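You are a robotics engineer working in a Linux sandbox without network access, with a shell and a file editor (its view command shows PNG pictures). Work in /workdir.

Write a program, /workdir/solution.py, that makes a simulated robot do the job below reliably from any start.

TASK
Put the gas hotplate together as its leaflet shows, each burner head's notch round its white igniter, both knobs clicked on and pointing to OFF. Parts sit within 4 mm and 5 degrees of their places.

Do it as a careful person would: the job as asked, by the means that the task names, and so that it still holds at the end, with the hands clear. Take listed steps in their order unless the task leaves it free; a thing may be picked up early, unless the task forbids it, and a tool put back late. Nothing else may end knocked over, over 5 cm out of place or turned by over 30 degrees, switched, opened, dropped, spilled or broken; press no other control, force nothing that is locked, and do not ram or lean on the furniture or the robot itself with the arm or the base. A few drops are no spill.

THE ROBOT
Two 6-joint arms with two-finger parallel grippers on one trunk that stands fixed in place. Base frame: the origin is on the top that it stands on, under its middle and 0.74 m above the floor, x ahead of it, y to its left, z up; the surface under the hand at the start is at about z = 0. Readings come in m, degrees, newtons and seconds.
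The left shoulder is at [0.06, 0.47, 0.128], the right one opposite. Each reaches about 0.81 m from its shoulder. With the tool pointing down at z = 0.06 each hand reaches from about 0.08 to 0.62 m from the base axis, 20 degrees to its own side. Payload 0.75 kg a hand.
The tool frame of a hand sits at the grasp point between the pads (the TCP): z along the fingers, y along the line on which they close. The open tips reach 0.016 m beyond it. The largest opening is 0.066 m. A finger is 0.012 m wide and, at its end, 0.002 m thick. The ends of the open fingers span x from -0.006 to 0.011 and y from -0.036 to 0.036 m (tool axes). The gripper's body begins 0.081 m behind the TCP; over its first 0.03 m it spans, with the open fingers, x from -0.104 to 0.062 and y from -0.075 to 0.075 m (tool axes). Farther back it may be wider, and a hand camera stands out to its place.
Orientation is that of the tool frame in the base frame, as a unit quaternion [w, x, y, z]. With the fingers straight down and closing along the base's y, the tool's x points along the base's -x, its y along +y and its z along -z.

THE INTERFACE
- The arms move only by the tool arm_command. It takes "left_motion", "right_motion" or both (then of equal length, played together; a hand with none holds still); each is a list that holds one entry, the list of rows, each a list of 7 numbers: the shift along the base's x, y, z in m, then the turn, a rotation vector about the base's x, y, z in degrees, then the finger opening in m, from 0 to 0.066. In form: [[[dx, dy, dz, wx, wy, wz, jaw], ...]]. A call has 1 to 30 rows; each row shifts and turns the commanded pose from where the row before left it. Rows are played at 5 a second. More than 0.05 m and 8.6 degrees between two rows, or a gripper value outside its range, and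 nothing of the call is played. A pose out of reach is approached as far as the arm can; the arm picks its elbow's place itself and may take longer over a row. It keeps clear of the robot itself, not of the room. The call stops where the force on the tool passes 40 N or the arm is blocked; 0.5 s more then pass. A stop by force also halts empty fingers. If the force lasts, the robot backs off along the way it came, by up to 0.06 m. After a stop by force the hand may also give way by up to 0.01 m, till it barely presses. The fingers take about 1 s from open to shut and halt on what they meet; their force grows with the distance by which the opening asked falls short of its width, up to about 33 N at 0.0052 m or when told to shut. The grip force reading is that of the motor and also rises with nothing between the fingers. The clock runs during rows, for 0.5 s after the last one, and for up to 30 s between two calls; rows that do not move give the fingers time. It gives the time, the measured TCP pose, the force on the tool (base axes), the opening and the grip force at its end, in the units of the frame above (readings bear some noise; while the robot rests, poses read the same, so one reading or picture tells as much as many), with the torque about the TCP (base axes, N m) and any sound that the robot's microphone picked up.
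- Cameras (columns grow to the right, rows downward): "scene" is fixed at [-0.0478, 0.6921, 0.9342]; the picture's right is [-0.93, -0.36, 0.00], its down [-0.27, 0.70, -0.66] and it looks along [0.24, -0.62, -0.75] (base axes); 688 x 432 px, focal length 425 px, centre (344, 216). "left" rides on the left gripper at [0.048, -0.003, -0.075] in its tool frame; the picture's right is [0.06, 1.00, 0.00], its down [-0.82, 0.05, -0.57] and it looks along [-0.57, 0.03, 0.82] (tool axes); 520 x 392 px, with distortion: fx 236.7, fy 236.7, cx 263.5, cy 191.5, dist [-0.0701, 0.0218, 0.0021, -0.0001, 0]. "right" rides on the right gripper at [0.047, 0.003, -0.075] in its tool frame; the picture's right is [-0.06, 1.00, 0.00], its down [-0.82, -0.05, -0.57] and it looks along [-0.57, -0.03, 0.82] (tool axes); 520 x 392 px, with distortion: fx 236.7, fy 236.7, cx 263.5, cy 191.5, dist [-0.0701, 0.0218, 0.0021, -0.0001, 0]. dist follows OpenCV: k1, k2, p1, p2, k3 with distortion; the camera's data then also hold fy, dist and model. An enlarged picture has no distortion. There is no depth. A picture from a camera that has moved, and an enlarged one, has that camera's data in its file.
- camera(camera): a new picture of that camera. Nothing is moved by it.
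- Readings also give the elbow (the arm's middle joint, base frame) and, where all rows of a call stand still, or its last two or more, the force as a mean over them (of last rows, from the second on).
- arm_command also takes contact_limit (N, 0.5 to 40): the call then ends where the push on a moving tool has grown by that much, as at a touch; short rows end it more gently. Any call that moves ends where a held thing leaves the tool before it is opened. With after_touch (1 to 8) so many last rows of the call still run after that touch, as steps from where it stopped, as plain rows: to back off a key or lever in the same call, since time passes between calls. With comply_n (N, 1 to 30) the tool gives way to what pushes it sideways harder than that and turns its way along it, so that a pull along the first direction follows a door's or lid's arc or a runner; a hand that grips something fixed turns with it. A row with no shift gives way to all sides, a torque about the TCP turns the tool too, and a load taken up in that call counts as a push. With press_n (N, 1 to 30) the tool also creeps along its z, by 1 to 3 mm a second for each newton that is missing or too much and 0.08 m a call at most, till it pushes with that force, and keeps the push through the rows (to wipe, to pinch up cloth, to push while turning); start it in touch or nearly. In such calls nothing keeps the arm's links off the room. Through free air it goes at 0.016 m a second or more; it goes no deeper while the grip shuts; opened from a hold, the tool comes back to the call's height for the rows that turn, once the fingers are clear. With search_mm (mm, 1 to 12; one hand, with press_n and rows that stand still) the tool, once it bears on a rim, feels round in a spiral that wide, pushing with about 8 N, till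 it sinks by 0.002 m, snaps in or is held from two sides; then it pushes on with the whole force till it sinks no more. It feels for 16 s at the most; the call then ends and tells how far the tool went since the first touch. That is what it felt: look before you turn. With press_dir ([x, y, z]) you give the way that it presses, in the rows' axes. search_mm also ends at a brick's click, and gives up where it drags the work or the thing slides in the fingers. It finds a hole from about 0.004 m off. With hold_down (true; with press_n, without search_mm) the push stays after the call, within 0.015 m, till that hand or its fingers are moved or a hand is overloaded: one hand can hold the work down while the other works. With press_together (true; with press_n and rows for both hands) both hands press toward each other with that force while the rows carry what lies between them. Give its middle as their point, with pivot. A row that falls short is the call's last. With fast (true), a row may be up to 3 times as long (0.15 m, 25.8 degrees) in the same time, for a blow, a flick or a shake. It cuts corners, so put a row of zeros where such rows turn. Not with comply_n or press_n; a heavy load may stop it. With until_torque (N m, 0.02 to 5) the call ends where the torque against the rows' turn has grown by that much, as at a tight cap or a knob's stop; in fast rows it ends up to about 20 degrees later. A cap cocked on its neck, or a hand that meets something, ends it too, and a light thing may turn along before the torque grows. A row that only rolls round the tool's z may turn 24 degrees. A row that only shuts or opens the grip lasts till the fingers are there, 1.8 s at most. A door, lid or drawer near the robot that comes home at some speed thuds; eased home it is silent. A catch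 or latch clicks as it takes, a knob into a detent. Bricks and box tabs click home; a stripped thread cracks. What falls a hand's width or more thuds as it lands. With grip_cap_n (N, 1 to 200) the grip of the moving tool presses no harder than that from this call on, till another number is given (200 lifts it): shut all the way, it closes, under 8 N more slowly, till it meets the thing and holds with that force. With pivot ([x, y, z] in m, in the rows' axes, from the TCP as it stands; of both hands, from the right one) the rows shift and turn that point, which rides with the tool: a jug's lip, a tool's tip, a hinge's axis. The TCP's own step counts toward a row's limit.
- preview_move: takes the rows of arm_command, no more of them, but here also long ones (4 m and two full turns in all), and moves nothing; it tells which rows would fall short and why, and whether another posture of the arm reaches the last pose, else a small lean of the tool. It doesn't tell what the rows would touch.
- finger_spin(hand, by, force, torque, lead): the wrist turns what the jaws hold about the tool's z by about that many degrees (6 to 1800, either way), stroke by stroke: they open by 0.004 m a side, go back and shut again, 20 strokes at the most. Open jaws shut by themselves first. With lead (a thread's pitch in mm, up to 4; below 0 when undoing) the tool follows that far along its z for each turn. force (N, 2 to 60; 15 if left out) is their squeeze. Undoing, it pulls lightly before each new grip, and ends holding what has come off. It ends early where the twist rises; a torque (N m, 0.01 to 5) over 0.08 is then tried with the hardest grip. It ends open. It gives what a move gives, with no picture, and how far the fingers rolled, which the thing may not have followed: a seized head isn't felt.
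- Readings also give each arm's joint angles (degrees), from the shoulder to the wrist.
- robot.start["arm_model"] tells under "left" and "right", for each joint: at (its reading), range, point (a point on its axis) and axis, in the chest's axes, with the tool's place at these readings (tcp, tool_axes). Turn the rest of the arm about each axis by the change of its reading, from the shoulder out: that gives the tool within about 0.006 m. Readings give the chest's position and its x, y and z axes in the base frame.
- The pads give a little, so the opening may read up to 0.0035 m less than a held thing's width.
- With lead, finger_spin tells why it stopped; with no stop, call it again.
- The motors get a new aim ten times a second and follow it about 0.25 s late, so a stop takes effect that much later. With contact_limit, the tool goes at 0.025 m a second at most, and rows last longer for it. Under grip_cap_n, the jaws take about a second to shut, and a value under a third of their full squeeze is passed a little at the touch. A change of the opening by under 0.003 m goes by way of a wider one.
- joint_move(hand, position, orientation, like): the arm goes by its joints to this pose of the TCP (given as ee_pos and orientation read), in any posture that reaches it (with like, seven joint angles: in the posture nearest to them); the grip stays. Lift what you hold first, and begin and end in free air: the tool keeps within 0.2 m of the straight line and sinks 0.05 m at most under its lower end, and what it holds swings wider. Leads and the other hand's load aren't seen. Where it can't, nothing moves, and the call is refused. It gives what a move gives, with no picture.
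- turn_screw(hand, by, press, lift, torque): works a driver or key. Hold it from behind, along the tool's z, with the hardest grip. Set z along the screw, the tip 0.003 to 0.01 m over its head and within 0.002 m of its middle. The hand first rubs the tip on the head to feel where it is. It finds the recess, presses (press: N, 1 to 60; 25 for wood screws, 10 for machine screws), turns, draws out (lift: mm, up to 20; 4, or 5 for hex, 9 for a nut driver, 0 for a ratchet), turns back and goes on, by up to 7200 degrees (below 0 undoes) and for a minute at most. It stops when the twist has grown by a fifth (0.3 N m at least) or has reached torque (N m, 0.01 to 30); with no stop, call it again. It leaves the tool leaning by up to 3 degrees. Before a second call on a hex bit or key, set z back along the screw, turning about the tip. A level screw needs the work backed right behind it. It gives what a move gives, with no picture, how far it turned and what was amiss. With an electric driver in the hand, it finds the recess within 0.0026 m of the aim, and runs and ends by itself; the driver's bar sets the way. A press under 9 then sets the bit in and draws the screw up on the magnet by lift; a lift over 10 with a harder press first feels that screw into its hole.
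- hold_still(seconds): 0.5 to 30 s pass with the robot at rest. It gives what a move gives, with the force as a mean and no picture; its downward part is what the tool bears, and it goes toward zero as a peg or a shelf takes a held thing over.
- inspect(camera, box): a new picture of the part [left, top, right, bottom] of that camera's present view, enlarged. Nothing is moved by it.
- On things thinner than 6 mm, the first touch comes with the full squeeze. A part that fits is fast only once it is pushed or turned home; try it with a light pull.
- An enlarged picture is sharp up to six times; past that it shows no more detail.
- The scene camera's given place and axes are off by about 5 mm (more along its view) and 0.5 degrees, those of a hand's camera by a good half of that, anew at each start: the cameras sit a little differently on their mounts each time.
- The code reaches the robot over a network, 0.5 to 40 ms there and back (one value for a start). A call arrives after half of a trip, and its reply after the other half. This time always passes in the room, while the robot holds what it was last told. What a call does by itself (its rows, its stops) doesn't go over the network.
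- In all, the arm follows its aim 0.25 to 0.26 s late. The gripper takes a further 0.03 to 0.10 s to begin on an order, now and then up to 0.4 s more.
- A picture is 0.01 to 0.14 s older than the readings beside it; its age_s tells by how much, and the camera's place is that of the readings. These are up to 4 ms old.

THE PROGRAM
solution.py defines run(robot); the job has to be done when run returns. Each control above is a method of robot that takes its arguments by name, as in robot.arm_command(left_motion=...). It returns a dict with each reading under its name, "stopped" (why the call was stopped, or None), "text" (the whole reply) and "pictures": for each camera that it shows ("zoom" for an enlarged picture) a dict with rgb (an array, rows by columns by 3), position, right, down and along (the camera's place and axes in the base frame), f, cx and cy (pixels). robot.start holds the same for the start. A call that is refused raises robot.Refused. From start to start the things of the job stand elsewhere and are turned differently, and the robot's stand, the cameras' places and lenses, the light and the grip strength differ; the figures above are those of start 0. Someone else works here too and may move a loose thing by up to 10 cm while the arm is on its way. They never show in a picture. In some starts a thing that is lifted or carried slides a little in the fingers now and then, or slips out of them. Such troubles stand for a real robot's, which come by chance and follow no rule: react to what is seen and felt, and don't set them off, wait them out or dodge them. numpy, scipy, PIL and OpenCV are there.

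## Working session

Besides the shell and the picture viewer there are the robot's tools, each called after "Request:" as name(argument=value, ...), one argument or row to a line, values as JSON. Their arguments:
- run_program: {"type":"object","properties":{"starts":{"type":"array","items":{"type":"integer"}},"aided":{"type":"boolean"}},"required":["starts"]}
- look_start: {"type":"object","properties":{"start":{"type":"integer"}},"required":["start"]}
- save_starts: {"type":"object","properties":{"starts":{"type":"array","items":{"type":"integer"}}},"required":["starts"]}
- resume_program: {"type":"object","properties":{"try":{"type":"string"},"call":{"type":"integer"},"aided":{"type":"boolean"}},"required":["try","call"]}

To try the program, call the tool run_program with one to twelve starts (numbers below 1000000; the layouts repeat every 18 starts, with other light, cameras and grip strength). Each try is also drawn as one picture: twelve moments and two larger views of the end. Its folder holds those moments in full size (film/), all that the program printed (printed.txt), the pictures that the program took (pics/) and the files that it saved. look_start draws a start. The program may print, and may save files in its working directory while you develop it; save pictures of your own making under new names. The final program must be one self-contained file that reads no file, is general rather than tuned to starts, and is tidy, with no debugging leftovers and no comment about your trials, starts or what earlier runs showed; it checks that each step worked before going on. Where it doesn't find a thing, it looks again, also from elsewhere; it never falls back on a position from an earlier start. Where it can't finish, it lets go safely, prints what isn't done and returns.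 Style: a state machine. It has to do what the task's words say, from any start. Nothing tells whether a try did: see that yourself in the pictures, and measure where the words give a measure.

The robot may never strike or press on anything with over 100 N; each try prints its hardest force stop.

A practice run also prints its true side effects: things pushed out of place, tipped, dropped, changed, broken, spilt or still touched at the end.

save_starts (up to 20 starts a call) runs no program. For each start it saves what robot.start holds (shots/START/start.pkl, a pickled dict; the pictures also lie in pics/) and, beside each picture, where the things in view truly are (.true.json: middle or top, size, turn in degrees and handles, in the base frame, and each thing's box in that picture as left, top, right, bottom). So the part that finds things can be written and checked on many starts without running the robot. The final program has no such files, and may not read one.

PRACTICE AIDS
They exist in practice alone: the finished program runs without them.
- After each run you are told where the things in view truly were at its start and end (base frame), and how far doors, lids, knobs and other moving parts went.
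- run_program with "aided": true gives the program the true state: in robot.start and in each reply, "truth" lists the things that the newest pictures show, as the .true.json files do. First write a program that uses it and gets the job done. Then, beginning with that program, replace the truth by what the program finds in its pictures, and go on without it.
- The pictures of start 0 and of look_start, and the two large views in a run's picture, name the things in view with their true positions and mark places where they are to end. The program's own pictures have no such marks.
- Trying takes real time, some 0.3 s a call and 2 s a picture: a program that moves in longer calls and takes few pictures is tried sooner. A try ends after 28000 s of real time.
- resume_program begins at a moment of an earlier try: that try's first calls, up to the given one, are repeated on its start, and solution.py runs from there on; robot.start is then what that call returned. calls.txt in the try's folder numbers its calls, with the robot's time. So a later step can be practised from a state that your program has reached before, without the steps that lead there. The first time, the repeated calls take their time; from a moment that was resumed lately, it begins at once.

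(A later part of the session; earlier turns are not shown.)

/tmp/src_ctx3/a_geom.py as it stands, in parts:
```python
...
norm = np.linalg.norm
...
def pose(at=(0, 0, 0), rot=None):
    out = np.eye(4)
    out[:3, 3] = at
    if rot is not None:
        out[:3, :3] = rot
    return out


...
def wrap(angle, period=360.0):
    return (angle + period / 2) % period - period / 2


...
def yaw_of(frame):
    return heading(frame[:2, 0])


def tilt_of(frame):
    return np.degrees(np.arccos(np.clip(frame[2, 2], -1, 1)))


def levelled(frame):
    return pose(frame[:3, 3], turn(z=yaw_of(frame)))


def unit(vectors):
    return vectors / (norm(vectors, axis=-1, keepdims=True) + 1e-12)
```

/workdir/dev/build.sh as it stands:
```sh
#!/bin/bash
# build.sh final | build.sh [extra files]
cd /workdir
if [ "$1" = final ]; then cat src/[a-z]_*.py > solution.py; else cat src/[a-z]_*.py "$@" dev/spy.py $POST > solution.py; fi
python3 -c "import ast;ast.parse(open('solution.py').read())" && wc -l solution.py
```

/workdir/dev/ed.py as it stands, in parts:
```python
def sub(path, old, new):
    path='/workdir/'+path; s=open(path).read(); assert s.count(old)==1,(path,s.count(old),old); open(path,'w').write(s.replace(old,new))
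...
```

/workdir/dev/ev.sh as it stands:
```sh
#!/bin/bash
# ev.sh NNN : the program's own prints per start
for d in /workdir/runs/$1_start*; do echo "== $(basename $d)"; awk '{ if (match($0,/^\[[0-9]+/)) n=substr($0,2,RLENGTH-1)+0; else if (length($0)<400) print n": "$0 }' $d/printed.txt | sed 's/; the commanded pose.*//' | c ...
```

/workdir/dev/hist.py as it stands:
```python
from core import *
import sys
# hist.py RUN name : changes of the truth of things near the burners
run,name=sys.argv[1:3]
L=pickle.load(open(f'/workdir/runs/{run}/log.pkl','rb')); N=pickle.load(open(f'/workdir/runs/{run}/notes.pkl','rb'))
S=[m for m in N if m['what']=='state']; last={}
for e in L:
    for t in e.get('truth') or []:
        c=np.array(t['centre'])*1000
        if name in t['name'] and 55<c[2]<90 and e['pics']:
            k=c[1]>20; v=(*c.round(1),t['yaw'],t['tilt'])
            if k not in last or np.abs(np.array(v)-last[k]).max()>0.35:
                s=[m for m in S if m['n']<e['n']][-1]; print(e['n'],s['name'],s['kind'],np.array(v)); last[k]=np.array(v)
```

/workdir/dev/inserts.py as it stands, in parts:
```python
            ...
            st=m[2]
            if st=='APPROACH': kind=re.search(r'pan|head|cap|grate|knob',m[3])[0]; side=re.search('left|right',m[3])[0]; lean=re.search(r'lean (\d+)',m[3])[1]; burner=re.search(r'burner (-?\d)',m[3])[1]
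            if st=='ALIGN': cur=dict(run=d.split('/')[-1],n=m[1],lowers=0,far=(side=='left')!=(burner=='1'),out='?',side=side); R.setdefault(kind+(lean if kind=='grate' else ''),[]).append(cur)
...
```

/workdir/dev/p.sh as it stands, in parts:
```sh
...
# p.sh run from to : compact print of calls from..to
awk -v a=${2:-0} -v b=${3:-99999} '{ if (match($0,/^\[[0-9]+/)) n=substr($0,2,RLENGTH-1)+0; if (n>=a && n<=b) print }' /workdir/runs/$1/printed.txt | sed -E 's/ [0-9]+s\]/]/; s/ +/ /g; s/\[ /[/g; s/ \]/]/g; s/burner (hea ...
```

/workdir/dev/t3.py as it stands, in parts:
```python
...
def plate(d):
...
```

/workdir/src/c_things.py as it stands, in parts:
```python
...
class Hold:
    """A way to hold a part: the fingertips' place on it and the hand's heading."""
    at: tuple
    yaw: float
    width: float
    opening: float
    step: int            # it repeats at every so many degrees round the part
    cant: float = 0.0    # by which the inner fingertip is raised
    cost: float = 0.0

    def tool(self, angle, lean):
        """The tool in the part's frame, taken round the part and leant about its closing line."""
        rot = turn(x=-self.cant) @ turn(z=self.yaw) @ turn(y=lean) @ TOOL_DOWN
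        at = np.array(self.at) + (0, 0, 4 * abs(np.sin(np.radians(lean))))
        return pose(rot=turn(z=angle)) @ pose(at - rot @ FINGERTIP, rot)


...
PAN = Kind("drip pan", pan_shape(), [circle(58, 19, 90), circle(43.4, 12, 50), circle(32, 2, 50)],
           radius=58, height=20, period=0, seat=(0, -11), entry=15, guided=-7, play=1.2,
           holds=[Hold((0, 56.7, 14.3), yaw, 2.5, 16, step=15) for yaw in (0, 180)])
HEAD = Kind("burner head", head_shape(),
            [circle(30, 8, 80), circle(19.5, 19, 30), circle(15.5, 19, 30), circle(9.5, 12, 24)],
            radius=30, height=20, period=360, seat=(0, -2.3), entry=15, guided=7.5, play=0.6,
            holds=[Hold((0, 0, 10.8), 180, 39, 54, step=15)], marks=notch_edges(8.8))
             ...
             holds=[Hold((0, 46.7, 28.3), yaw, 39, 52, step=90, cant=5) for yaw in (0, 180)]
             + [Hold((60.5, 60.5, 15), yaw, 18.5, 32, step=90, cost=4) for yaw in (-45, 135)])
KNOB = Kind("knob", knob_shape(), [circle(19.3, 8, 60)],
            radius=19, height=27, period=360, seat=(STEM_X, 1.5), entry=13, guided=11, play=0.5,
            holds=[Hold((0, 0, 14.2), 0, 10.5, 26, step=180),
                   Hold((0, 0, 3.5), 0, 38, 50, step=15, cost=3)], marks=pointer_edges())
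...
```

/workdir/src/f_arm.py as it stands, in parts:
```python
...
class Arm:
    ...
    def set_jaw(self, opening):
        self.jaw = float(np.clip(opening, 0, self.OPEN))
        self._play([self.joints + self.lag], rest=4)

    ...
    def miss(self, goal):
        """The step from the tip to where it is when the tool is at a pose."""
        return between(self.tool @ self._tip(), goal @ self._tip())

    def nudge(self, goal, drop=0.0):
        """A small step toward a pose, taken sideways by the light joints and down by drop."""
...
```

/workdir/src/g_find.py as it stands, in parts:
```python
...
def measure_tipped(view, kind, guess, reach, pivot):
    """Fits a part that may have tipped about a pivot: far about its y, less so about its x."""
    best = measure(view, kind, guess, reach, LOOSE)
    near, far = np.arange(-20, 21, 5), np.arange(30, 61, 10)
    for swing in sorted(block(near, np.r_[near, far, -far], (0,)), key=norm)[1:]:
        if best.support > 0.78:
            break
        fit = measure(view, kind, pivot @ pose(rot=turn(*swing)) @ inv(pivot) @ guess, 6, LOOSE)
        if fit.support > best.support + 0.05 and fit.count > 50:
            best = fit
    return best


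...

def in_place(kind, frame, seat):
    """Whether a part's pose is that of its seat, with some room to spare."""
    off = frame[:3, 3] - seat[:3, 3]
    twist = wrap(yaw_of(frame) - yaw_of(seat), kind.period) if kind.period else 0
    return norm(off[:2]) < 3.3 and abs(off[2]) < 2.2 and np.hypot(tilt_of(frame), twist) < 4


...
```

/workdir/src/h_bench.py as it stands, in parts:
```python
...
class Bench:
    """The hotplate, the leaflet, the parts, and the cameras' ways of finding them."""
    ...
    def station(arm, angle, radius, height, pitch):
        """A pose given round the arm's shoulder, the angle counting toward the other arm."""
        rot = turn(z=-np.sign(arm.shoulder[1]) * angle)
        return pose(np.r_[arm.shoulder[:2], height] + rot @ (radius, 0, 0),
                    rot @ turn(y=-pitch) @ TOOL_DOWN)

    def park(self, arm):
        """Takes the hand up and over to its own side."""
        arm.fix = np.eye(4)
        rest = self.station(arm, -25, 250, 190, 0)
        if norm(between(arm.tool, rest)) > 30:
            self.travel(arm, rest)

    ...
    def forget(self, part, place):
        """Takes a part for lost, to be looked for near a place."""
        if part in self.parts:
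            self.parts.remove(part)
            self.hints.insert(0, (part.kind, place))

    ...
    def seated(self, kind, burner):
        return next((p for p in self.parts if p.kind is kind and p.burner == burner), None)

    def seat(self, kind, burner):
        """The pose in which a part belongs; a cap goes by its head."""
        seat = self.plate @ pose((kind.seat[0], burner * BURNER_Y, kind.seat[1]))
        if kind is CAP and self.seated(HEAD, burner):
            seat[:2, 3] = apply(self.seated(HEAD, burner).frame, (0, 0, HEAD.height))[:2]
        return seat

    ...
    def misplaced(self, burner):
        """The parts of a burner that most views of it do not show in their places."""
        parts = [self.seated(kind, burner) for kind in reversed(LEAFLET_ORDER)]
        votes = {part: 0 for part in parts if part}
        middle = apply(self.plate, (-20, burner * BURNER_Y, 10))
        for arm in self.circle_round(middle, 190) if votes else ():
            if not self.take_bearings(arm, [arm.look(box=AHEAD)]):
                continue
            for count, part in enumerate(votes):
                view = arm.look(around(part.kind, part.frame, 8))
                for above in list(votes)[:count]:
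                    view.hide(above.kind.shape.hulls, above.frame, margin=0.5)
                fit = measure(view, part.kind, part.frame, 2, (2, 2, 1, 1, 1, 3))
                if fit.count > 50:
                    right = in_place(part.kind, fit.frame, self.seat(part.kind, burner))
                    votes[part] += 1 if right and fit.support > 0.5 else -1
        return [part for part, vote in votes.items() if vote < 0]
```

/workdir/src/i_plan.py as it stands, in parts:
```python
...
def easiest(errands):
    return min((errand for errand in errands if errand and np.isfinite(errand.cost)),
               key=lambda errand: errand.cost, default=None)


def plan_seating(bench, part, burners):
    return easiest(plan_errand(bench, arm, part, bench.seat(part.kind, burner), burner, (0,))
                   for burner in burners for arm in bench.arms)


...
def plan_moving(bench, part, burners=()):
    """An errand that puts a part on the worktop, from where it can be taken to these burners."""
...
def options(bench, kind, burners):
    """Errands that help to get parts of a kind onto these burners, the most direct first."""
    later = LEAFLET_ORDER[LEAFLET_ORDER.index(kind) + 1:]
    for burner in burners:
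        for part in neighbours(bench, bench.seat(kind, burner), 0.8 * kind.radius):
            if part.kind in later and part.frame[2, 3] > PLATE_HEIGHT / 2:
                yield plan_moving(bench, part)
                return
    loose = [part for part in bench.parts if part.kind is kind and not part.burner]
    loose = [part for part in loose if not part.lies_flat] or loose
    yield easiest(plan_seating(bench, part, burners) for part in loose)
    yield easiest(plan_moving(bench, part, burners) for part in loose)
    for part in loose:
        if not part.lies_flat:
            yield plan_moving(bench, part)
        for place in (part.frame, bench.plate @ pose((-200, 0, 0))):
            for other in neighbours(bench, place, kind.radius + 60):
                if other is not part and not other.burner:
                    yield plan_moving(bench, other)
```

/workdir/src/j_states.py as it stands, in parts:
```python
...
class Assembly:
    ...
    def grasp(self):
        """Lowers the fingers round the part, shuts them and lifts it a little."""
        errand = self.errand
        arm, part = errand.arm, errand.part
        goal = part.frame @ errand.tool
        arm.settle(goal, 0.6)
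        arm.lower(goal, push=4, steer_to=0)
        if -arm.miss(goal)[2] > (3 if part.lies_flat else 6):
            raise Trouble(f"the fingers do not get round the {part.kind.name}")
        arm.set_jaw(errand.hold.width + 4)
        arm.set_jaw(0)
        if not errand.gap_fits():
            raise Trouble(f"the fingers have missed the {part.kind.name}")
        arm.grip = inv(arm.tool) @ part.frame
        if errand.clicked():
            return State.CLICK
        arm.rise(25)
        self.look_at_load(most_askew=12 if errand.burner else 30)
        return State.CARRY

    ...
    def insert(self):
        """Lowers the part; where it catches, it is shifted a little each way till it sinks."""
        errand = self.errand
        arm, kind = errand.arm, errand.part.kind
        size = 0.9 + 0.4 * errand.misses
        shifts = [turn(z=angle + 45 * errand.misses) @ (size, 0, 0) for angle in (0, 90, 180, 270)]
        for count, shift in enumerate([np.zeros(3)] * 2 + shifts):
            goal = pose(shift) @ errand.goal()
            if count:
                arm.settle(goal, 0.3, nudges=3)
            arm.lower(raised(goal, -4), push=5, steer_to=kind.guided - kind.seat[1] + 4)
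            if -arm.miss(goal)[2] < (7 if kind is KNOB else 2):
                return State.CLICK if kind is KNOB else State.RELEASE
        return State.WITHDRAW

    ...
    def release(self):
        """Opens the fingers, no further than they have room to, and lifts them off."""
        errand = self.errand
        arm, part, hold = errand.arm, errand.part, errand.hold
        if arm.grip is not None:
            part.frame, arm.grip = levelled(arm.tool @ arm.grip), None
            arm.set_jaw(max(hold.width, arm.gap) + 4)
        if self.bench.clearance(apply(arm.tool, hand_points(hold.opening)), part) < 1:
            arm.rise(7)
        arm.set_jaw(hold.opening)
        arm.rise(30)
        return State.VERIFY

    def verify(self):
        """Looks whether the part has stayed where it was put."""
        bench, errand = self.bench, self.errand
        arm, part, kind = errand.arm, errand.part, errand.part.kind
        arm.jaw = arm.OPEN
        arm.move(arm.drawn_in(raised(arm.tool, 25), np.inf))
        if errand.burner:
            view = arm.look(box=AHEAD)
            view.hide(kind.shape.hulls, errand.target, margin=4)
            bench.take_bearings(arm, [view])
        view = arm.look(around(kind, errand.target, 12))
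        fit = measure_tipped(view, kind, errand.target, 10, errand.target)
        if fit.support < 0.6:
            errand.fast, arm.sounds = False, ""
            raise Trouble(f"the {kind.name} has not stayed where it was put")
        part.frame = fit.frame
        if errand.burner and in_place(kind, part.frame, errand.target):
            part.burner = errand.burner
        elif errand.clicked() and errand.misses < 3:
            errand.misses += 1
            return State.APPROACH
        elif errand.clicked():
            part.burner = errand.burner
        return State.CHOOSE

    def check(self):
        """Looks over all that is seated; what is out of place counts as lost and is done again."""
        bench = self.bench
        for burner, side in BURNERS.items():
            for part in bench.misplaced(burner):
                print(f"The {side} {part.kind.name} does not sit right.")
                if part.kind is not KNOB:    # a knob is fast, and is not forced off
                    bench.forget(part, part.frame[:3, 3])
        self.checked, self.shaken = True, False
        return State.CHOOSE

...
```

```bash
cd /workdir/dev; cat > e1.py <<'EOF'
from ed import *
sub('src/c_things.py','step=90, cost=4)','step=90, cost=8)')
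sub('src/c_things.py','''    cost: float = 0.0
''','''    cost: float = 0.0    # over 0 for a makeshift
''')
sub('src/i_plan.py','''    yield easiest(plan_seating(bench, part, burners) for part in loose)
    yield easiest(plan_moving(bench, part, burners) for part in loose)
''','''    direct = easiest(plan_seating(bench, part, burners) for part in loose)
    if direct and not direct.hold.cost:
        yield direct
    yield easiest([direct] + [plan_moving(bench, part, burners) for part in loose])
''')
sub('src/g_find.py','if best.support > 0.78:','if best.support > 0.74:')
sub('src/g_find.py','''def in_place(kind, frame, seat):
    """Whether a part's pose is that of its seat, with some room to spare."""''','''def in_place(kind, frame, seat, most_twist):
    """Whether a part's pose is that of its seat, with some room to spare."""''')
sub('src/g_find.py','''    twist = wrap(yaw_of(frame) - yaw_of(seat), kind.period) if kind.period else 0
    return norm(off[:2]) < 3.3 and abs(off[2]) < 2.2 and np.hypot(tilt_of(frame), twist) < 4
''','''    twist = abs(wrap(yaw_of(frame) - yaw_of(seat), kind.period)) if kind.period else 0
    return norm(off[:2]) < 3.3 and abs(off[2]) < 2.2 and tilt_of(frame) < 4 and twist < most_twist
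''')
sub('src/h_bench.py','in_place(part.kind, fit.frame, self.seat(part.kind, burner))','in_place(part.kind, fit.frame, self.seat(part.kind, burner), 4.7)')
sub('src/h_bench.py','self.station(arm, -25, 250, 190, 0)','self.station(arm, -22, 340, 190, 0)')
sub('src/j_states.py','in_place(kind, part.frame, errand.target)','in_place(kind, part.frame, errand.target, most_twist=3)')
sub('src/j_states.py','most_askew=12 if errand.burner else 30','most_askew=10 if errand.burner or part.lies_flat else 30')
sub('src/j_states.py','''            if -arm.miss(goal)[2] < (7 if kind is KNOB else 2):
''','''            miss = arm.miss(goal)
            slant = 0.7 * kind.radius * np.radians(norm(miss[3:5]))
            if -miss[2] - slant < (7 if kind is KNOB else 2):
''')
sub('src/j_states.py','''        if arm.grip is not None:
            part.frame, arm.grip = levelled(arm.tool @ arm.grip), None
            arm.set_jaw(max(hold.width, arm.gap) + 4)
''','''        if arm.grip is not None:
            if hold.cant and errand.burner:    # the inner finger is to stay off the cap
                arm.nudge(arm.tool @ pose(2 * unit(arm.grip[:3, 3] * (0, -1, 0))))
            part.frame, arm.grip = levelled(arm.tool @ arm.grip), None
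            arm.set_jaw(max(hold.width, arm.gap) + 3.5)
''')
sub('src/j_states.py','''        """Looks over all that is seated; what is out of place counts as lost and is done again."""''','''        """Looks over all that is seated; what is out of place is done again."""''')
sub('src/j_states.py','''                    bench.forget(part, part.frame[:3, 3])
        self.checked''','''                    part.burner = 0
        self.checked''')
EOF
python3 e1.py; rm e1.py
cat > x_redo.py <<'EOF'
_mis = Bench.misplaced; _once = []
def _misplaced(b, burner):
    r = _mis(b, burner)
    k = int(b.plate[0, 3] * 1000) % 4
    if not _once and burner == (1, -1)[k % 2]:
        _once.append(1); r.append(b.seated((HEAD, PAN)[k // 2], burner))
    return r
Bench.misplaced = _misplaced
EOF
(python3 plan_test.py 0 1 2 3 4 6 7 8 > /tmp/a.txt 2>&1 &  python3 plan_test.py 9 10 11 13 14 15 16 17 > /tmp/b.txt 2>&1; wait); cat /tmp/a.txt /tmp/b.txt | sed -E 's/ p[LR].*\| c[LR][^|]*\| g/ g/' | cut -c1-250
```

```text
0 10 10 29s gR-1 c3.6 z110 lean5 | gR(138, -40) c5.7 z125 lean5 | gL1 c3.8 z110v lean5 | kR-1 c3.0 z95v | kR(156, -10) c8.9 z110 lean10 | kL1 c3.1 z95
1 10 10 36s gR-1 c3.7 z95 lean5 | gR(138, -50) c5.7 z125 lean5 | gL1 c3.8 z110v lean5 | kR-1 c3.0 z95v | kR(156, -10) c4.9 z45v | kL1 c3.1 z95
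2 10 10 34s gR-1 c3.7 z95 lean5 | gR(138, -40) c5.8 z125v lean5 | gL1 c3.8 z110v lean5 | kR-1 c2.9 z95v | kR(156, -10) c4.9 z45v | kL1 c3.1 z95
3 10 10 23s gR-1 c3.7 z95v lean5 | gR1 c4.0 z125 lean5 | kR-1 c3.0 z95v | kR1 c3.3 z95v
4 10 10 23s gR-1 c3.6 z110 lean5 | gR1 c4.0 z125 lean5 | kR-1 c3.0 z95v | kR1 c3.4 z95v
6 10 10 28s gR-1 c3.6 z110 lean5 | gR(138, -50) c5.7 z110v lean5 | gL1 c3.8 z110v lean5 | kR-1 c3.1 z95v | kR(156, -10) c5.1 z95v | kL1 c3.1 z95
7 10 10 23s gR-1 c3.6 z110 lean5 | gR(90, 130) c7.4 z125 lean5 | gL1 c3.8 z110v lean5 | kR-1 c3.0 z95v | kR(114, -10) c5.6 z45v | kL1 c3.5 z95
8 10 10 23s gR-1 c3.7 z110 lean5 | gR(90, 130) c7.4 z200v lean5 | gL1 c3.8 z110v lean5 | kR-1 c3.0 z95v | kR(114, -10) c5.6 z45v | kL1 c3.5 z95
9 10 10 29s gR-1 c3.7 z95 lean5 | gR1 c4.0 z125v lean5 | kR-1 c3.1 z95v | kR1 c6.5 z110v
10 10 10 35s gR-1 c3.6 z95 lean5 | gR(138, -50) c5.7 z125 lean5 | gL1 c3.8 z110v lean5 | kR-1 c2.9 z95v | kR(156, -10) c5.8 z95v | kL1 c3.1 z95
11 10 10 23s gR-1 c3.6 z110 lean5 | gR(138, -50) c5.7 z95v lean5 | gL1 c3.8 z125 lean5 | kR-1 c3.1 z95v | kR(144, 10) c5.0 z45v | kL1 c3.2 z95
13 10 10 30s gR-1 c3.6 z110 lean5 | gR(138, -50) c5.7 z110v lean5 | gL1 c3.8 z110v lean5 | kR-1 c3.1 z95v | kR(156, -10) c4.9 z95v | kL1 c3.1 z95
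14 10 10 23s gR-1 c3.6 z110 lean5 | gR(90, 130) c7.4 z125 lean5 | gL1 c3.8 z110v lean5 | kR-1 c2.9 z95v | kR(114, -10) c5.6 z45v | kL1 c3.4 z95
15 10 10 28s gR-1 c3.6 z110 lean5 | gR(138, -50) c5.7 z125v lean5 | gL1 c3.8 z110v lean5 | kR-1 c3.0 z95v | kR(156, -10) c4.9 z45v | kL1 c3.1 z95
16 10 10 28s gR-1 c3.6 z110 lean5 | gR(138, -40) c5.7 z125 lean5 | gL1 c3.8 z110v lean5 | kR-1 c3.0 z95v | kR(156, -10) c4.9 z95v | kL1 c3.1 z95
17 10 10 28s gR-1 c3.7 z110 lean5 | gR(138, -50) c5.7 z110v lean5 | gL1 c3.8 z125 lean5 | kR-1 c3.9 z95v | kR(126, 10) c5.9 z110v | kL1 c3.2 z95
```

```bash
cd /workdir; dev/build.sh dev/x_redo.py; awk 'length>100 {print FILENAME": "FNR}' src/*.py
```

```text
2187 solution.py
```

Request:
run_program(
  starts=[36,37,38,39,41,45,48,49],
  aided=true,
)

```text
start 36: the program ran to its end; ended at 2115 s after 1697 calls; force stops 0; side effects: none; picture: runs/018_start36/film.png
truly, at the start (base frame, m): drip pan middle [0.322, 0.287, 0.01], turned -104.0 degrees; burner head middle [0.559, 0.274, 0.01], turned 105.0 degrees; burner cap middle [0.224, 0.405, 0.008], turned 44.0 degrees; small grate middle [0.467, -0.318, 0.021], turned -85.0 degrees; drip pan middle [0.073, 0.15, 0.01], turned 154.0 degrees; burner head middle [0.432, 0.439, 0.01], turned 114.0 degrees; burner cap middle [0.512, -0.448, 0.008], turned -166.0 degrees; small grate middle [0.213, -0.3, 0.021], turned -102.0 degrees; red knob middle [0.189, -0.445, 0.014], turned -50.0 degrees; red knob middle [0.334, -0.464, 0.014], turned -134.0 degrees; gas hotplate middle [0.349, -0.015, 0.039], turned -90.0 degrees; hotplate leaflet middle [0.642, -0.011, 0.133], turned -93.0 degrees
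truly, at the end (base frame, m): drip pan middle [0.369, 0.072, 0.063], turned -108.0 degrees; burner head middle [0.37, -0.102, 0.072], turned -92.0 degrees; burner cap middle [0.371, 0.073, 0.084], turned 13.0 degrees; small grate middle [0.369, -0.104, 0.078], turned -90.0 degrees; drip pan middle [0.369, -0.102, 0.063], turned -169.0 degrees; burner head middle [0.37, 0.073, 0.072], turned -92.0 degrees; burner cap middle [0.371, -0.101, 0.084], turned -62.0 degrees; small grate middle [0.369, 0.074, 0.078], turned 90.0 degrees; red knob middle [0.262, 0.073, 0.08], turned -90.0 degrees; red knob middle [0.262, -0.103, 0.08], turned -90.0 degrees; coffee filter ring middle [0.355, -0.845, 0.013], turned -90.0 degrees; coffee basket middle [0.405, -0.965, 0.023], turned -90.0 degrees
                                                                                                                                                                                                                                                                                                                                                                                                                                                                                                                                                                                                                                                                                                                                                                                                                                                                                                                                                                                                                                                                                                                                                                                                                                                                                                                                                                                                                                                                                                                                                                                                                                                                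                                                                                                                                                                                                                                                                                                                                                                                                                                                                                                                                                                                                                                                                                                                                                                                                                                                                                                                                  .

start 37: the program ran to its end; ended at 2467 s after 1947 calls; force stops 0; side effects: none; picture: runs/018_start37/film.png
truly, at the start (base frame, m): drip pan middle [0.353, 0.302, 0.01], turned -95.0 degrees; burner head middle [0.589, 0.374, 0.01], turned 69.0 degrees; burner cap middle [0.393, 0.465, 0.008], turned -163.0 degrees; small grate middle [0.415, -0.302, 0.021], turned -105.0 degrees; drip pan middle [0.085, 0.225, 0.01], turned -148.0 degrees; burner head middle [0.193, 0.447, 0.01], turned 179.0 degrees; burner cap middle [0.52, -0.456, 0.008], turned -92.0 degrees; small grate middle [0.081, -0.244, 0.021], turned -2.0 degrees; red knob middle [0.256, -0.409, 0.014], turned 8.0 degrees; red knob middle [0.362, -0.561, 0.014], turned -179.0 degrees; gas hotplate middle [0.349, -0.015, 0.039], turned -90.0 degrees; hotplate leaflet middle [0.644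, -0.049, 0.133], turned -92.0 degrees
truly, at the end (base frame, m): drip pan middle [0.37, 0.074, 0.063], turned -108.0 degrees; burner head middle [0.37, 0.074, 0.072], turned -91.0 degrees; burner cap middle [0.371, 0.073, 0.084], turned 121.0 degrees; small grate middle [0.369, 0.074, 0.078], turned 0.0 degrees; drip pan middle [0.369, -0.102, 0.063], turned -75.0 degrees; burner head middle [0.37, -0.102, 0.072], turned -91.0 degrees; burner cap middle [0.37, -0.102, 0.084], turned -47.0 degrees; small grate middle [0.369, -0.104, 0.078], turned -90.0 degrees; red knob middle [0.262, 0.073, 0.08], turned -90.0 degrees; red knob middle [0.262, -0.103, 0.08], turned -90.0 degrees; coffee filter ring middle [0.355, -0.845, 0.013], turned -90.0 degrees; linen tray middle [0.375, 0.87, 0.023], turned 0.0 degrees; coffee basket middle [0.405, -0.965, 0.023], turned -90.0 degrees
                                                                                                                                                                                                                                                                                                                                                                                                                                                                                                                                                                                                                                                                                                                                                                                                                                                                                                                                                                                                                                                                                                                                                                                                                                                                                                                                                                                                                                                                                                                                                                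                                                                                                                                                                                                                                                                                                                                                                                                                                                                                                                                                                                                                                                                                                                                                                                                                                                                                                                                                                                                                                  .

start 38: the program ran to its end; ended at 2564 s after 2032 calls; force stops 0; side effects: none; picture: runs/018_start38/film.png
truly, at the start (base frame, m): drip pan middle [0.342, 0.437, 0.01], turned -6.0 degrees; burner head middle [0.43, 0.286, 0.01], turned -104.0 degrees; burner cap middle [0.33, 0.242, 0.008], turned 166.0 degrees; small grate middle [0.613, -0.37, 0.021], turned -62.0 degrees; drip pan middle [0.135, 0.175, 0.01], turned -97.0 degrees; burner head middle [0.188, 0.493, 0.01], turned -5.0 degrees; burner cap middle [0.209, -0.383, 0.008], turned 162.0 degrees; small grate middle [0.335, -0.314, 0.021], turned -88.0 degrees; red knob middle [0.429, -0.536, 0.014], turned -87.0 degrees; red knob middle [0.194, -0.24, 0.014], turned 130.0 degrees; gas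 hotplate middle [0.349, -0.015, 0.039], turned -90.0 degrees; hotplate leaflet middle [0.586, 0.006, 0.133], turned -90.0 degrees
truly, at the end (base frame, m): drip pan middle [0.37, -0.101, 0.063], turned -12.0 degrees; burner head middle [0.37, 0.074, 0.072], turned -91.0 degrees; burner cap middle [0.371, 0.074, 0.084], turned -163.0 degrees; small grate middle [0.369, 0.074, 0.078], turned 0.0 degrees; drip pan middle [0.37, 0.072, 0.063], turned -86.0 degrees; burner head middle [0.37, -0.103, 0.072], turned -91.0 degrees; burner cap middle [0.371, -0.102, 0.084], turned -152.0 degrees; small grate middle [0.369, -0.103, 0.078], turned -90.0 degrees; red knob middle [0.262, -0.103, 0.08], turned -90.0 degrees; red knob middle [0.262, 0.073, 0.08], turned -90.0 degrees; coffee filter ring middle [0.355, -0.845, 0.013], turned -90.0 degrees; linen tray middle [0.375, 0.87, 0.023], turned 0.0 degrees
                                                                                                                                                                                                                                                                                                                                                                                                                                                                                                                                                                                                                                                                                                                                                                                                                                                                                                                                                                                                                                                                                                                                                                                                                                                                                                                                                                                                                                                                                                                                      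                                                                                                                                                                                                                                                                                                                                                                                                                                                                                                                                                                                                                                                                                                                                                                                                                                                                                                                                                                                                                                                            .

start 39: the program ran to its end; ended at 2991 s after 2417 calls; force stops 0; side effects: none; picture: runs/018_start39/film.png
truly, at the start (base frame, m): drip pan middle [0.388, 0.223, 0.01], turned 125.0 degrees; burner head middle [0.411, 0.388, 0.01], turned -156.0 degrees; burner cap middle [0.309, 0.396, 0.008], turned -76.0 degrees; small grate middle [0.443, -0.369, 0.021], turned -67.0 degrees; drip pan middle [0.113, 0.158, 0.01], turned -72.0 degrees; burner head middle [0.572, 0.253, 0.01], turned 88.0 degrees; burner cap middle [0.611, -0.448, 0.008], turned -171.0 degrees; small grate middle [0.08, -0.31, 0.021], turned -84.0 degrees; red knob middle [0.283, -0.489, 0.014], turned 102.0 degrees; red knob middle [0.437, -0.548, 0.014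], turned -55.0 degrees; gas hotplate middle [0.348, -0.065, 0.039], turned -90.0 degrees; hotplate leaflet middle [0.642, -0.032, 0.133], turned -92.0 degrees
truly, at the end (base frame, m): drip pan middle [0.37, 0.023, 0.063], turned 167.0 degrees; burner head middle [0.369, 0.023, 0.072], turned -91.0 degrees; burner cap middle [0.369, 0.023, 0.084], turned 13.0 degrees; small grate middle [0.369, -0.154, 0.078], turned 90.0 degrees; drip pan middle [0.37, -0.153, 0.063], turned 8.0 degrees; burner head middle [0.37, -0.153, 0.072], turned -90.0 degrees; burner cap middle [0.371, -0.153, 0.084], turned -127.0 degrees; small grate middle [0.369, 0.024, 0.078], turned 180.0 degrees; red knob middle [0.262, 0.023, 0.08], turned -90.0 degrees; red knob middle [0.262, -0.153, 0.08], turned -90.0 degrees; linen tray middle [0.375, 0.82, 0.023], turned 0.0 degrees; coffee filter ring middle [0.355, -0.895, 0.013], turned -90.0 degrees
                                                                                                                                                                                                                                                                                                                                                                                                                                                                                                                                                                                                                                                                                                                                                                                                                                                                                                                                                                                                                                                                                                                                                                                                                                                                                                                                                                                                                                                                                                           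                                                                                                                                                                                                                                                                                                                                                                                                                                                                                                                                                                                                                                                                                                                                                                                                                                                                                                                                                                                                                                                                                       .

start 41: the program ran to its end; ended at 1929 s after 1521 calls; force stops 0; side effects: none; picture: runs/018_start41/film.png
truly, at the start (base frame, m): drip pan middle [0.521, 0.338, 0.01], turned -58.0 degrees; burner head middle [0.495, 0.526, 0.01], turned 161.0 degrees; burner cap middle [0.381, 0.564, 0.008], turned -67.0 degrees; small grate middle [0.468, -0.294, 0.021], turned -112.0 degrees; drip pan middle [0.208, 0.325, 0.01], turned -130.0 degrees; burner head middle [0.216, 0.543, 0.01], turned -144.0 degrees; burner cap middle [0.38, -0.478, 0.008], turned 31.0 degrees; small grate middle [0.183, -0.266, 0.021], turned -71.0 degrees; red knob middle [0.315, -0.345, 0.014], turned 148.0 degrees; red knob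 middle [0.245, -0.42, 0.014], turned -62.0 degrees; gas hotplate middle [0.348, 0.035, 0.039], turned -90.0 degrees; hotplate leaflet middle [0.639, 0.025, 0.133], turned -91.0 degrees
truly, at the end (base frame, m): drip pan middle [0.371, -0.052, 0.063], turned -71.0 degrees; burner head middle [0.37, 0.124, 0.072], turned -89.0 degrees; burner cap middle [0.37, 0.123, 0.084], turned -126.0 degrees; small grate middle [0.37, 0.123, 0.078], turned 180.0 degrees; drip pan middle [0.37, 0.124, 0.063], turned -147.0 degrees; burner head middle [0.369, -0.053, 0.072], turned -91.0 degrees; burner cap middle [0.369, -0.052, 0.084], turned 77.0 degrees; small grate middle [0.37, -0.053, 0.078], turned -89.0 degrees; red knob middle [0.262, 0.123, 0.08], turned -90.0 degrees; red knob middle [0.262, -0.053, 0.08], turned -90.0 degrees; coffee filter ring middle [0.355, -0.795, 0.013], turned -90.0 degrees; coffee basket middle [0.405, -0.915, 0.023], turned -90.0 degrees; linen tray middle [0.375, 0.92, 0.023], turned 0.0 degrees; pump stem middle [0.285, -0.985, 0.08], turned -90.0 degrees
                                                                                                                                                                                                                                                                                                                                                                                                                                                                                                                                                                                                                                                                                                                                                                                                                                                                                                                                                                                                                                                                                                                                                                                                                                                                                                                                              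                                                                                                                                                                                                                                                                                                                                                                                                                                                                                                                                                                                                                                                                                                                                                                                                                                                                                                                                                                                                                                                                                                                                                                                                                                                    .

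start 45: the program ran to its end; ended at 1870 s after 1484 calls; force stops 0; side effects: none; picture: runs/018_start45/film.png
truly, at the start (base frame, m): drip pan middle [0.434, 0.264, 0.01], turned -105.0 degrees; burner head middle [0.409, 0.437, 0.01], turned 40.0 degrees; burner cap middle [0.117, 0.092, 0.008], turned -153.0 degrees; small grate middle [0.546, -0.394, 0.021], turned -44.0 degrees; drip pan middle [0.263, 0.233, 0.01], turned 111.0 degrees; burner head middle [0.239, 0.438, 0.01], turned -54.0 degrees; burner cap middle [0.339, -0.503, 0.008], turned -125.0 degrees; small grate middle [0.328, -0.351, 0.021], turned -97.0 degrees; red knob middle [0.269, -0.606, 0.014], turned 21.0 degrees; red knob middle [0.189, -0.402, 0.014], turned 149.0 degrees; gas hotplate middle [0.349, -0.065, 0.039], turned -90.0 degrees; hotplate leaflet middle [0.629, -0.027, 0.133], turned -87.0 degrees
truly, at the end (base frame, m): drip pan middle [0.368, -0.152, 0.063], turned -58.0 degrees; burner head middle [0.37, 0.023, 0.072], turned -91.0 degrees; burner cap middle [0.37, 0.022, 0.084], turned -152.0 degrees; small grate middle [0.369, 0.024, 0.078], turned 90.0 degrees; drip pan middle [0.371, 0.022, 0.063], turned 49.0 degrees; burner head middle [0.369, -0.153, 0.072], turned -89.0 degrees; burner cap middle [0.37, -0.152, 0.084], turned -19.0 degrees; small grate middle [0.369, -0.154, 0.078], turned -90.0 degrees; red knob middle [0.262, -0.153, 0.08], turned -90.0 degrees; red knob middle [0.262, 0.023, 0.08], turned -90.0 degrees; linen tray middle [0.375, 0.82, 0.023], turned 0.0 degrees; coffee filter ring middle [0.355, -0.895, 0.013], turned -90.0 degrees
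                                                                                                                                                                                                                                                                                                                                                                                                                                                                                                                                                                                                                                                                                                                                                                                                                                                                                                                                                                                                                                                                                                                                                                                                                                                                                                                                                                                                                                                                                                                                                                                                                                                                                                                                                                                                                                                                                                                                                                                                                                                                                                                                                                                                                                                                                                                                                                                                                                                                                                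                                                                                                  .

start 48: the program ran to its end; ended at 3123 s after 2643 calls; force stops 0; side effects: none; picture: runs/018_start48/film.png
truly, at the start (base frame, m): drip pan middle [0.422, 0.252, 0.01], turned -87.0 degrees; burner head middle [0.585, 0.421, 0.01], turned -115.0 degrees; burner cap middle [0.31, 0.3, 0.008], turned 152.0 degrees; small grate middle [0.414, -0.355, 0.021], turned -88.0 degrees; drip pan middle [0.306, 0.47, 0.01], turned 90.0 degrees; burner head middle [0.479, 0.493, 0.01], turned 16.0 degrees; burner cap middle [0.245, -0.486, 0.008], turned -102.0 degrees; small grate middle [0.237, -0.336, 0.021], turned -171.0 degrees; red knob middle [0.468, -0.495, 0.014], turned -19.0 degrees; red knob middle [0.333, -0.471, 0.014], turned -164.0 degrees; gas hotplate middle [0.348, -0.015, 0.039], turned -90.0 degrees; hotplate leaflet middle [0.63, 0.106, 0.133], turned -87.0 degrees
truly, at the end (base frame, m): drip pan middle [0.37, -0.101, 0.063], turned -124.0 degrees; burner head middle [0.37, -0.103, 0.072], turned -90.0 degrees; burner cap middle [0.369, 0.074, 0.084], turned 136.0 degrees; small grate middle [0.369, -0.104, 0.078], turned 0.0 degrees; drip pan middle [0.372, 0.074, 0.063], turned 27.0 degrees; burner head middle [0.37, 0.074, 0.072], turned -90.0 degrees; burner cap middle [0.371, -0.103, 0.084], turned -12.0 degrees; small grate middle [0.37, 0.072, 0.078], turned -90.0 degrees; red knob middle [0.262, -0.103, 0.08], turned -90.0 degrees; red knob middle [0.262, 0.073, 0.08], turned -90.0 degrees; coffee filter ring middle [0.355, -0.845, 0.013], turned -90.0 degrees; linen tray middle [0.375, 0.87, 0.023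], turned 0.0 degrees; coffee basket middle [0.405, -0.965, 0.023], turned -90.0 degrees
                                                                                                                                                                                                                                                                                                                                                                                                                                                                                                                                                                                                                                                                                                                                                                                                                                                                                                                                                                                                                                                                                                                                                                                                                                                                                                                                                                                                                                                                                                                                                                                                                                                                                                                                                                                                                                                                                                                                                                                                                                                                                                                                                                                                                                                                                                                                                                                                       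                                                                                                                                                                                           .

start 49: the program ran to its end; ended at 2155 s after 1727 calls; force stops 0; side effects: none; picture: runs/018_start49/film.png
truly, at the start (base frame, m): drip pan middle [0.384, 0.325, 0.01], turned -64.0 degrees; burner head middle [0.242, 0.351, 0.01], turned -129.0 degrees; burner cap middle [0.422, 0.534, 0.008], turned -43.0 degrees; small grate middle [0.469, -0.352, 0.021], turned 6.0 degrees; drip pan middle [0.626, 0.289, 0.01], turned 147.0 degrees; burner head middle [0.332, 0.513, 0.01], turned -176.0 degrees; burner cap middle [0.592, -0.34, 0.008], turned -178.0 degrees; small grate middle [0.233, -0.366, 0.021], turned 80.0 degrees; red knob middle [0.399, -0.47, 0.014], turned 168.0 degrees; red knob middle [0.418, -0.548, 0.014], turned 119.0 degrees; gas hotplate middle [0.348, -0.015, 0.039], turned -90.0 degrees; hotplate leaflet middle [0.61, -0.04, 0.133], turned -96.0 degrees; coffee filter ring middle [0.355, -0.845, 0.013], turned -90.0 degrees
truly, at the end (base frame, m): drip pan middle [0.369, 0.072, 0.063], turned -86.0 degrees; burner head middle [0.37, -0.103, 0.072], turned -90.0 degrees; burner cap middle [0.37, 0.073, 0.084], turned -103.0 degrees; small grate middle [0.369, -0.104, 0.078], turned 90.0 degrees; drip pan middle [0.369, -0.103, 0.063], turned 81.0 degrees; burner head middle [0.37, 0.073, 0.072], turned -91.0 degrees; burner cap middle [0.37, -0.103, 0.084], turned 67.0 degrees; small grate middle [0.37, 0.074, 0.078], turned 90.0 degrees; red knob middle [0.262, 0.073, 0.08], turned -90.0 degrees; red knob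 middle [0.262, -0.103, 0.08], turned -90.0 degrees; coffee filter ring middle [0.355, -0.845, 0.013], turned -90.0 degrees; linen tray middle [0.375, 0.87, 0.023], turned 0.0 degrees; coffee basket middle [0.405, -0.965, 0.023], turned -90.0 degrees
                                                                                                                                                                                                                                                                                                                                                                                                                                                                                                                                                                                                                                                                                                                                                                                                                                                                                                                                                                                                                                                                                                                                                                                                                                                                                                                                                                                                                                                                                                                                                                                                                                                                                                                                                                                                                                                                                                                                                                                                                                                                                                                                                                                                                                     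                                                                                                                                                                                                                                                                                                                                                             .
```

```bash
cd /workdir; dev/ev.sh 018 24; python3 dev/inserts.py 018 | grep -v '^  '; for s in 39 48 38; do echo == $s; grep -h ' APPROACH ' runs/018_start$s/printed.txt | sed -E 's/ [0-9]+s\]/]/; s/ +/ /g; s/APPROACH //; s/burner //g; s/ yaws.*//' ; done
```

```text
== 018_start36
1139: The right drip pan does not sit right.
1696: real 2897 s, cpu 155 s, pictures 363
== 018_start37
182: APPROACH: the drip pan is not where it was
449: GRASP: left hand out of reach, approached as far as the arm can
597: GRASP: the fingers do not get round the burner head
1361: The left burner head does not sit right.
1946: real 3179 s, cpu 192 s, pictures 388
== 018_start38
546: APPROACH: the burner cap is not where it was
807: CARRY: stopped in row 6 (right hand): the held thing left the tool
933: GRASP: stopped in row 3 (right hand): the held thing left the tool
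1335: The left drip pan does not sit right.
1457: GRASP: stopped in row 3 (left hand): the held thing left the tool
1899: CARRY: stopped in row 1 (left hand): the held thing left the tool
2031: real 3381 s, cpu 182 s, pictures 438
== 018_start39
259: CARRY: stopped in row 1 (right hand): the held thing left the tool
765: GRASP: the grate does not sit right in the hand
915: GRASP: the grate does not sit right in the hand
980: GRASP: the grate does not sit right in the hand
1057: GRASP: the grate does not sit right in the hand
1134: GRASP: the grate does not sit right in the hand
1214: GRASP: the grate does not sit right in the hand
1282: GRASP: the grate does not sit right in the hand
1347: GRASP: the grate does not sit right in the hand
1414: GRASP: the grate does not sit right in the hand
1479: GRASP: the grate does not sit right in the hand
1863: The right drip pan does not sit right.
2416: real 3852 s, cpu 210 s, pictures 435
== 018_start41
184: APPROACH: the drip pan is not where it was
1096: The left burner head does not sit right.
1519: real 2537 s, cpu 133 s, pictures 341
== 018_start45
1044: The left burner head does not sit right.
1483: real 2572 s, cpu 133 s, pictures 327
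== 018_start48
238: APPROACH: the drip pan is not where it was
2223: The right burner head does not sit right.
2642: real 4037 s, cpu 187 s, pictures 515
== 018_start49
619: APPROACH: the burner cap is not where it was
894: GRASP: the grate does not sit right in the hand
899: CARRY: stopped in row 4 (right hand): the held thing left the tool
1330: The right burner head does not sit right.
1726: real 2858 s, cpu 145 s, pictures 362
pan 19 lowers [ 0 19] []
head 24 lowers [ 0 21  2  0  0  0  1] []
cap 40 lowers [ 0 40] [('018_start37', '1626', 'UNSEATED'), ('018_start37', '1705', 'UNSEATED'), ('018_start38', '656', 'UNSEATED'), ('018_start48', '630', 'UNSEATED'), ('018_start48', '704', 'UNSEATED'), ('018_start48', '771', 'UNSEATED'), ('018_start48', '845', 'UNSEATED'), ('018_start48', '926', 'UNSEATED'), ('018_start48', '1003', 'UNSEATED'), ('018_start48', '1085', 'UNSEATED'), ('018_start48', '1159', 'UNSEATED'), ('018_start48', '1231', 'UNSEATED'), ('018_start48', '1303', 'UNSEATED'), ('018_start48', '1389', 'UNSEATED'), ('018_start48', '1467', 'UNSEATED'), ('018_start48', '1531', 'UNSEATED')]
grate5 24 lowers [ 0 23  1] []
knob 16 lowers [ 0 16] []
== 39
[99] drip pan left 1 from [395. 221. 2.] to [375. 22. 53.] cost 3.21 lean 0
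[175] drip pan left 0 from [119. 161. -1.] to [126. 90. 0.] cost 4.84 lean 0
[228] drip pan right -1 from [120. 87. -0.] to [ 373. -154. 53.] cost 3.22 lean 0
[271] drip pan right -1 from [146. 14. -1.] to [ 373. -154. 53.] cost 3.17 lean 0
[351] head left 1 from [420. 384. -3.] to [375. 22. 62.] cost 2.81 lean 0
[435] head left 0 from [580. 248. -0.] to [132. 10. 0.] cost 5.47 lean 0
[505] head right -1 from [132. 9. -1.] to [ 373. -154. 62.] cost 2.93 lean 0
[586] cap right -1 from [ 613. -453. -3.] to [ 374. -154. 77.] cost 3.92 lean 0
[661] cap left 1 from [317. 395. 1.] to [375. 22. 77.] cost 4.15 lean 0
[730] grate right -1 from [ 83. -308. -1.] to [ 373. -154. 56.] cost 3.30 lean 5
[798] grate right -1 from [ 444. -373. -2.] to [ 373. -154. 56.] cost 3.47 lean 5
[880] grate right 1 from [ 81. -305. -1.] to [375. 22. 56.] cost 4.39 lean 5
[946] grate right 1 from [ 80. -297. -1.] to [375. 22. 56.] cost 4.42 lean 5
[1024] grate right 1 from [ 82. -300. -0.] to [375. 22. 56.] cost 5.88 lean 5
[1101] grate right 1 from [ 82. -303. -1.] to [375. 22. 56.] cost 5.92 lean 5
[1180] grate right 0 from [ 84. -303. -0.] to [138. -30. 0.] cost 5.68 lean 5
[1248] grate right 0 from [ 87. -301. -1.] to [138. 0. 0.] cost 5.68 lean 5
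[1313] grate right 0 from [ 88. -297. -1.] to [ 126. -130. 0.] cost 5.86 lean 5
[1383] grate right 0 from [ 89. -295. -1.] to [138. 0. 0.] cost 5.88 lean 5
[1443] grate right 0 from [ 91. -295. -0.] to [126. 130. 0.] cost 5.92 lean 5
[1504] grate right 0 from [ 91. -294. -0.] to [138. -30. 0.] cost 6.21 lean 5
[1564] grate left 1 from [138. -30. 0.] to [375. 22. 56.] cost 4.25 lean 5
[1656] knob right -1 from [ 437. -552. -3.] to [ 265. -153. 66.] cost 2.99 lean 0
[1737] knob right 1 from [ 282. -491. -1.] to [267. 23. 66.] cost 3.33 lean 0
[1864] grate right 0 from [ 373. -154. 57.] to [ 336. -390. 0.] cost 10.31 lean 0
[1935] cap right 0 from [ 374. -154. 77.] to [ 156. -120. 0.] cost 2.28 lean 0
[1992] head right 0 from [ 374. -154. 61.] to [ 102. -240. 0.] cost 1.95 lean 0
[2048] drip pan right -1 from [ 373. -153. 53.] to [ 373. -154. 53.] cost 4.56 lean 0
[2131] head right -1 from [ 105. -241. -1.] to [ 373. -154. 62.] cost 2.42 lean 0
[2206] cap right -1 from [ 158. -121. 1.] to [ 373. -154. 77.] cost 3.70 lean 0
[2285] grate right -1 from [ 338. -391. -1.] to [ 373. -154. 56.] cost 3.47 lean 5
== 48
[90] drip pan left 1 from [301. 473. -1.] to [369. 76. 53.] cost 3.09 lean 0
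[165] drip pan left 0 from [421. 256. -1.] to [126. -90. 0.] cost 4.87 lean 0
[229] drip pan right -1 from [126. -96. 0.] to [ 372. -100. 53.] cost 3.15 lean 0
[247] drip pan right -1 from [ 55. -131. -1.] to [ 372. -100. 53.] cost 3.09 lean 0
[326] head left 1 from [476. 499. -3.] to [369. 76. 62.] cost 2.34 lean 0
[410] head left 0 from [585. 428. -4.] to [138. -10. 0.] cost 3.99 lean 0
[474] head right -1 from [143. -10. 0.] to [ 372. -100. 62.] cost 2.35 lean 0
[592] cap left 1 from [309. 300. -6.] to [369. 76. 77.] cost 3.55 lean 0
[673] cap left 1 from [370. 76. 74.] to [369. 76. 77.] cost 4.29 lean 0
[737] cap left 1 from [368. 76. 74.] to [369. 76. 77.] cost 4.30 lean 0
[806] cap left 1 from [370. 75. 74.] to [369. 76. 77.] cost 4.31 lean 0
[888] cap left 1 from [369. 76. 74.] to [369. 76. 77.] cost 4.32 lean 0
[964] cap left 1 from [370. 76. 74.] to [369. 76. 77.] cost 4.34 lean 0
[1045] cap left 1 from [369. 75. 74.] to [369. 76. 77.] cost 4.32 lean 0
[1126] cap left 1 from [369. 75. 74.] to [369. 76. 77.] cost 4.31 lean 0
[1196] cap left 1 from [369. 76. 74.] to [369. 76. 77.] cost 4.33 lean 0
[1268] cap left 1 from [370. 74. 74.] to [369. 76. 77.] cost 4.32 lean 0
[1353] cap left 1 from [369. 74. 74.] to [369. 76. 77.] cost 4.31 lean 0
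[1431] cap left 1 from [369. 76. 74.] to [369. 76. 77.] cost 4.30 lean 0
[1501] cap left 1 from [371. 75. 74.] to [369. 76. 77.] cost 4.30 lean 0
[1572] cap left 1 from [368. 75. 74.] to [369. 76. 77.] cost 4.31 lean 0
[1643] cap right -1 from [ 256. -484. -7.] to [ 372. -100. 77.] cost 3.58 lean 0
[1712] grate right -1 from [ 421. -349. -1.] to [ 372. -100. 56.] cost 3.19 lean 5
[1798] grate right 0 from [ 244. -333. 1.] to [138. 40. 0.] cost 5.88 lean 5
[1856] grate left 1 from [137. 39. -1.] to [369. 76. 56.] cost 3.96 lean 5
[1938] knob right -1 from [ 480. -489. -4.] to [ 264. -102. 66.] cost 3.04 lean 0
[2030] knob right 0 from [ 342. -467. -2.] to [144. 10. 0.] cost 4.87 lean 0
[2090] knob left 1 from [145. 5. -1.] to [261. 74. 66.] cost 3.07 lean 0
[2224] grate right 0 from [ 372. -101. 57.] to [ 336. -330. 0.] cost 10.26 lean 0
[2293] cap right 0 from [ 373. -100. 76.] to [156. -60. 0.] cost 2.27 lean 0
[2348] head right -1 from [ 372. -101. 61.] to [ 372. -100. 62.] cost 2.78 lean 0
[2441] cap right -1 from [157. -58. 1.] to [ 372. -101. 77.] cost 4.11 lean 0
[2517] grate right -1 from [ 337. -330. 0.] to [ 372. -100. 56.] cost 3.34 lean 5
== 38
[98] drip pan left 1 from [130. 173. -1.] to [367. 73. 53.] cost 3.10 lean 0
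[176] drip pan left 0 from [335. 436. 0.] to [ 120. -100. 0.] cost 4.89 lean 0
[233] drip pan right -1 from [ 119. -106. -1.] to [ 369. -103. 53.] cost 3.14 lean 0
[304] head left 1 from [425. 285. -0.] to [367. 73. 62.] cost 2.55 lean 0
[389] head left 0 from [181. 491. -2.] to [150. 10. 0.] cost 5.47 lean 20
[451] head right -1 from [147. 15. -1.] to [ 369. -103. 62.] cost 2.28 lean 0
[532] cap right -1 from [ 209. -382. -7.] to [ 368. -104. 77.] cost 3.47 lean 0
[555] cap right -1 from [ 217. -324. 1.] to [ 368. -104. 77.] cost 3.56 lean 0
[622] cap left 1 from [325. 240. 0.] to [368. 73. 77.] cost 3.61 lean 0
[695] cap left 1 from [369. 72. 74.] to [368. 73. 77.] cost 4.36 lean 0
[771] grate right -1 from [ 334. -312. -1.] to [ 369. -103. 56.] cost 3.54 lean 5
[819] grate right -1 from [ 385. -313. -1.] to [ 369. -103. 56.] cost 3.54 lean 5
[897] grate right 0 from [ 612. -367. -2.] to [138. 10. 0.] cost 5.94 lean 5
[946] grate right 0 from [ 617. -365. 1.] to [138. -50. 0.] cost 6.09 lean 5
[1016] grate left 1 from [138. -51. -0.] to [367. 73. 56.] cost 3.97 lean 5
[1090] knob right -1 from [ 430. -535. -3.] to [ 261. -104. 66.] cost 2.94 lean 0
[1170] knob right 0 from [ 193. -241. -2.] to [144. 10. 0.] cost 4.89 lean 0
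[1232] knob left 1 from [143. 7. -1.] to [259. 72. 66.] cost 3.15 lean 0
[1359] grate left 0 from [368. 73. 57.] to [372. 330. 0.] cost 10.40 lean 0
[1428] cap left 0 from [367. 75. 77.] to [156. 60. 0.] cost 2.37 lean 0
[1470] cap left 0 from [371. 70. 74.] to [156. 60. 0.] cost 3.34 lean 0
[1540] head left 0 from [368. 74. 62.] to [192. 270. 0.] cost 2.05 lean 0
[1596] drip pan left 1 from [369. 74. 53.] to [367. 73. 53.] cost 4.73 lean 0
[1706] head left 1 from [193. 271. -1.] to [367. 73. 62.] cost 2.45 lean 0
[1785] cap left 1 from [157. 62. -0.] to [367. 73. 77.] cost 3.92 lean 0
[1859] grate left 1 from [371. 330. 0.] to [367. 73. 56.] cost 3.37 lean 5
[1910] grate left 1 from [366. 335. 1.] to [367. 73. 56.] cost 3.39 lean 5
```

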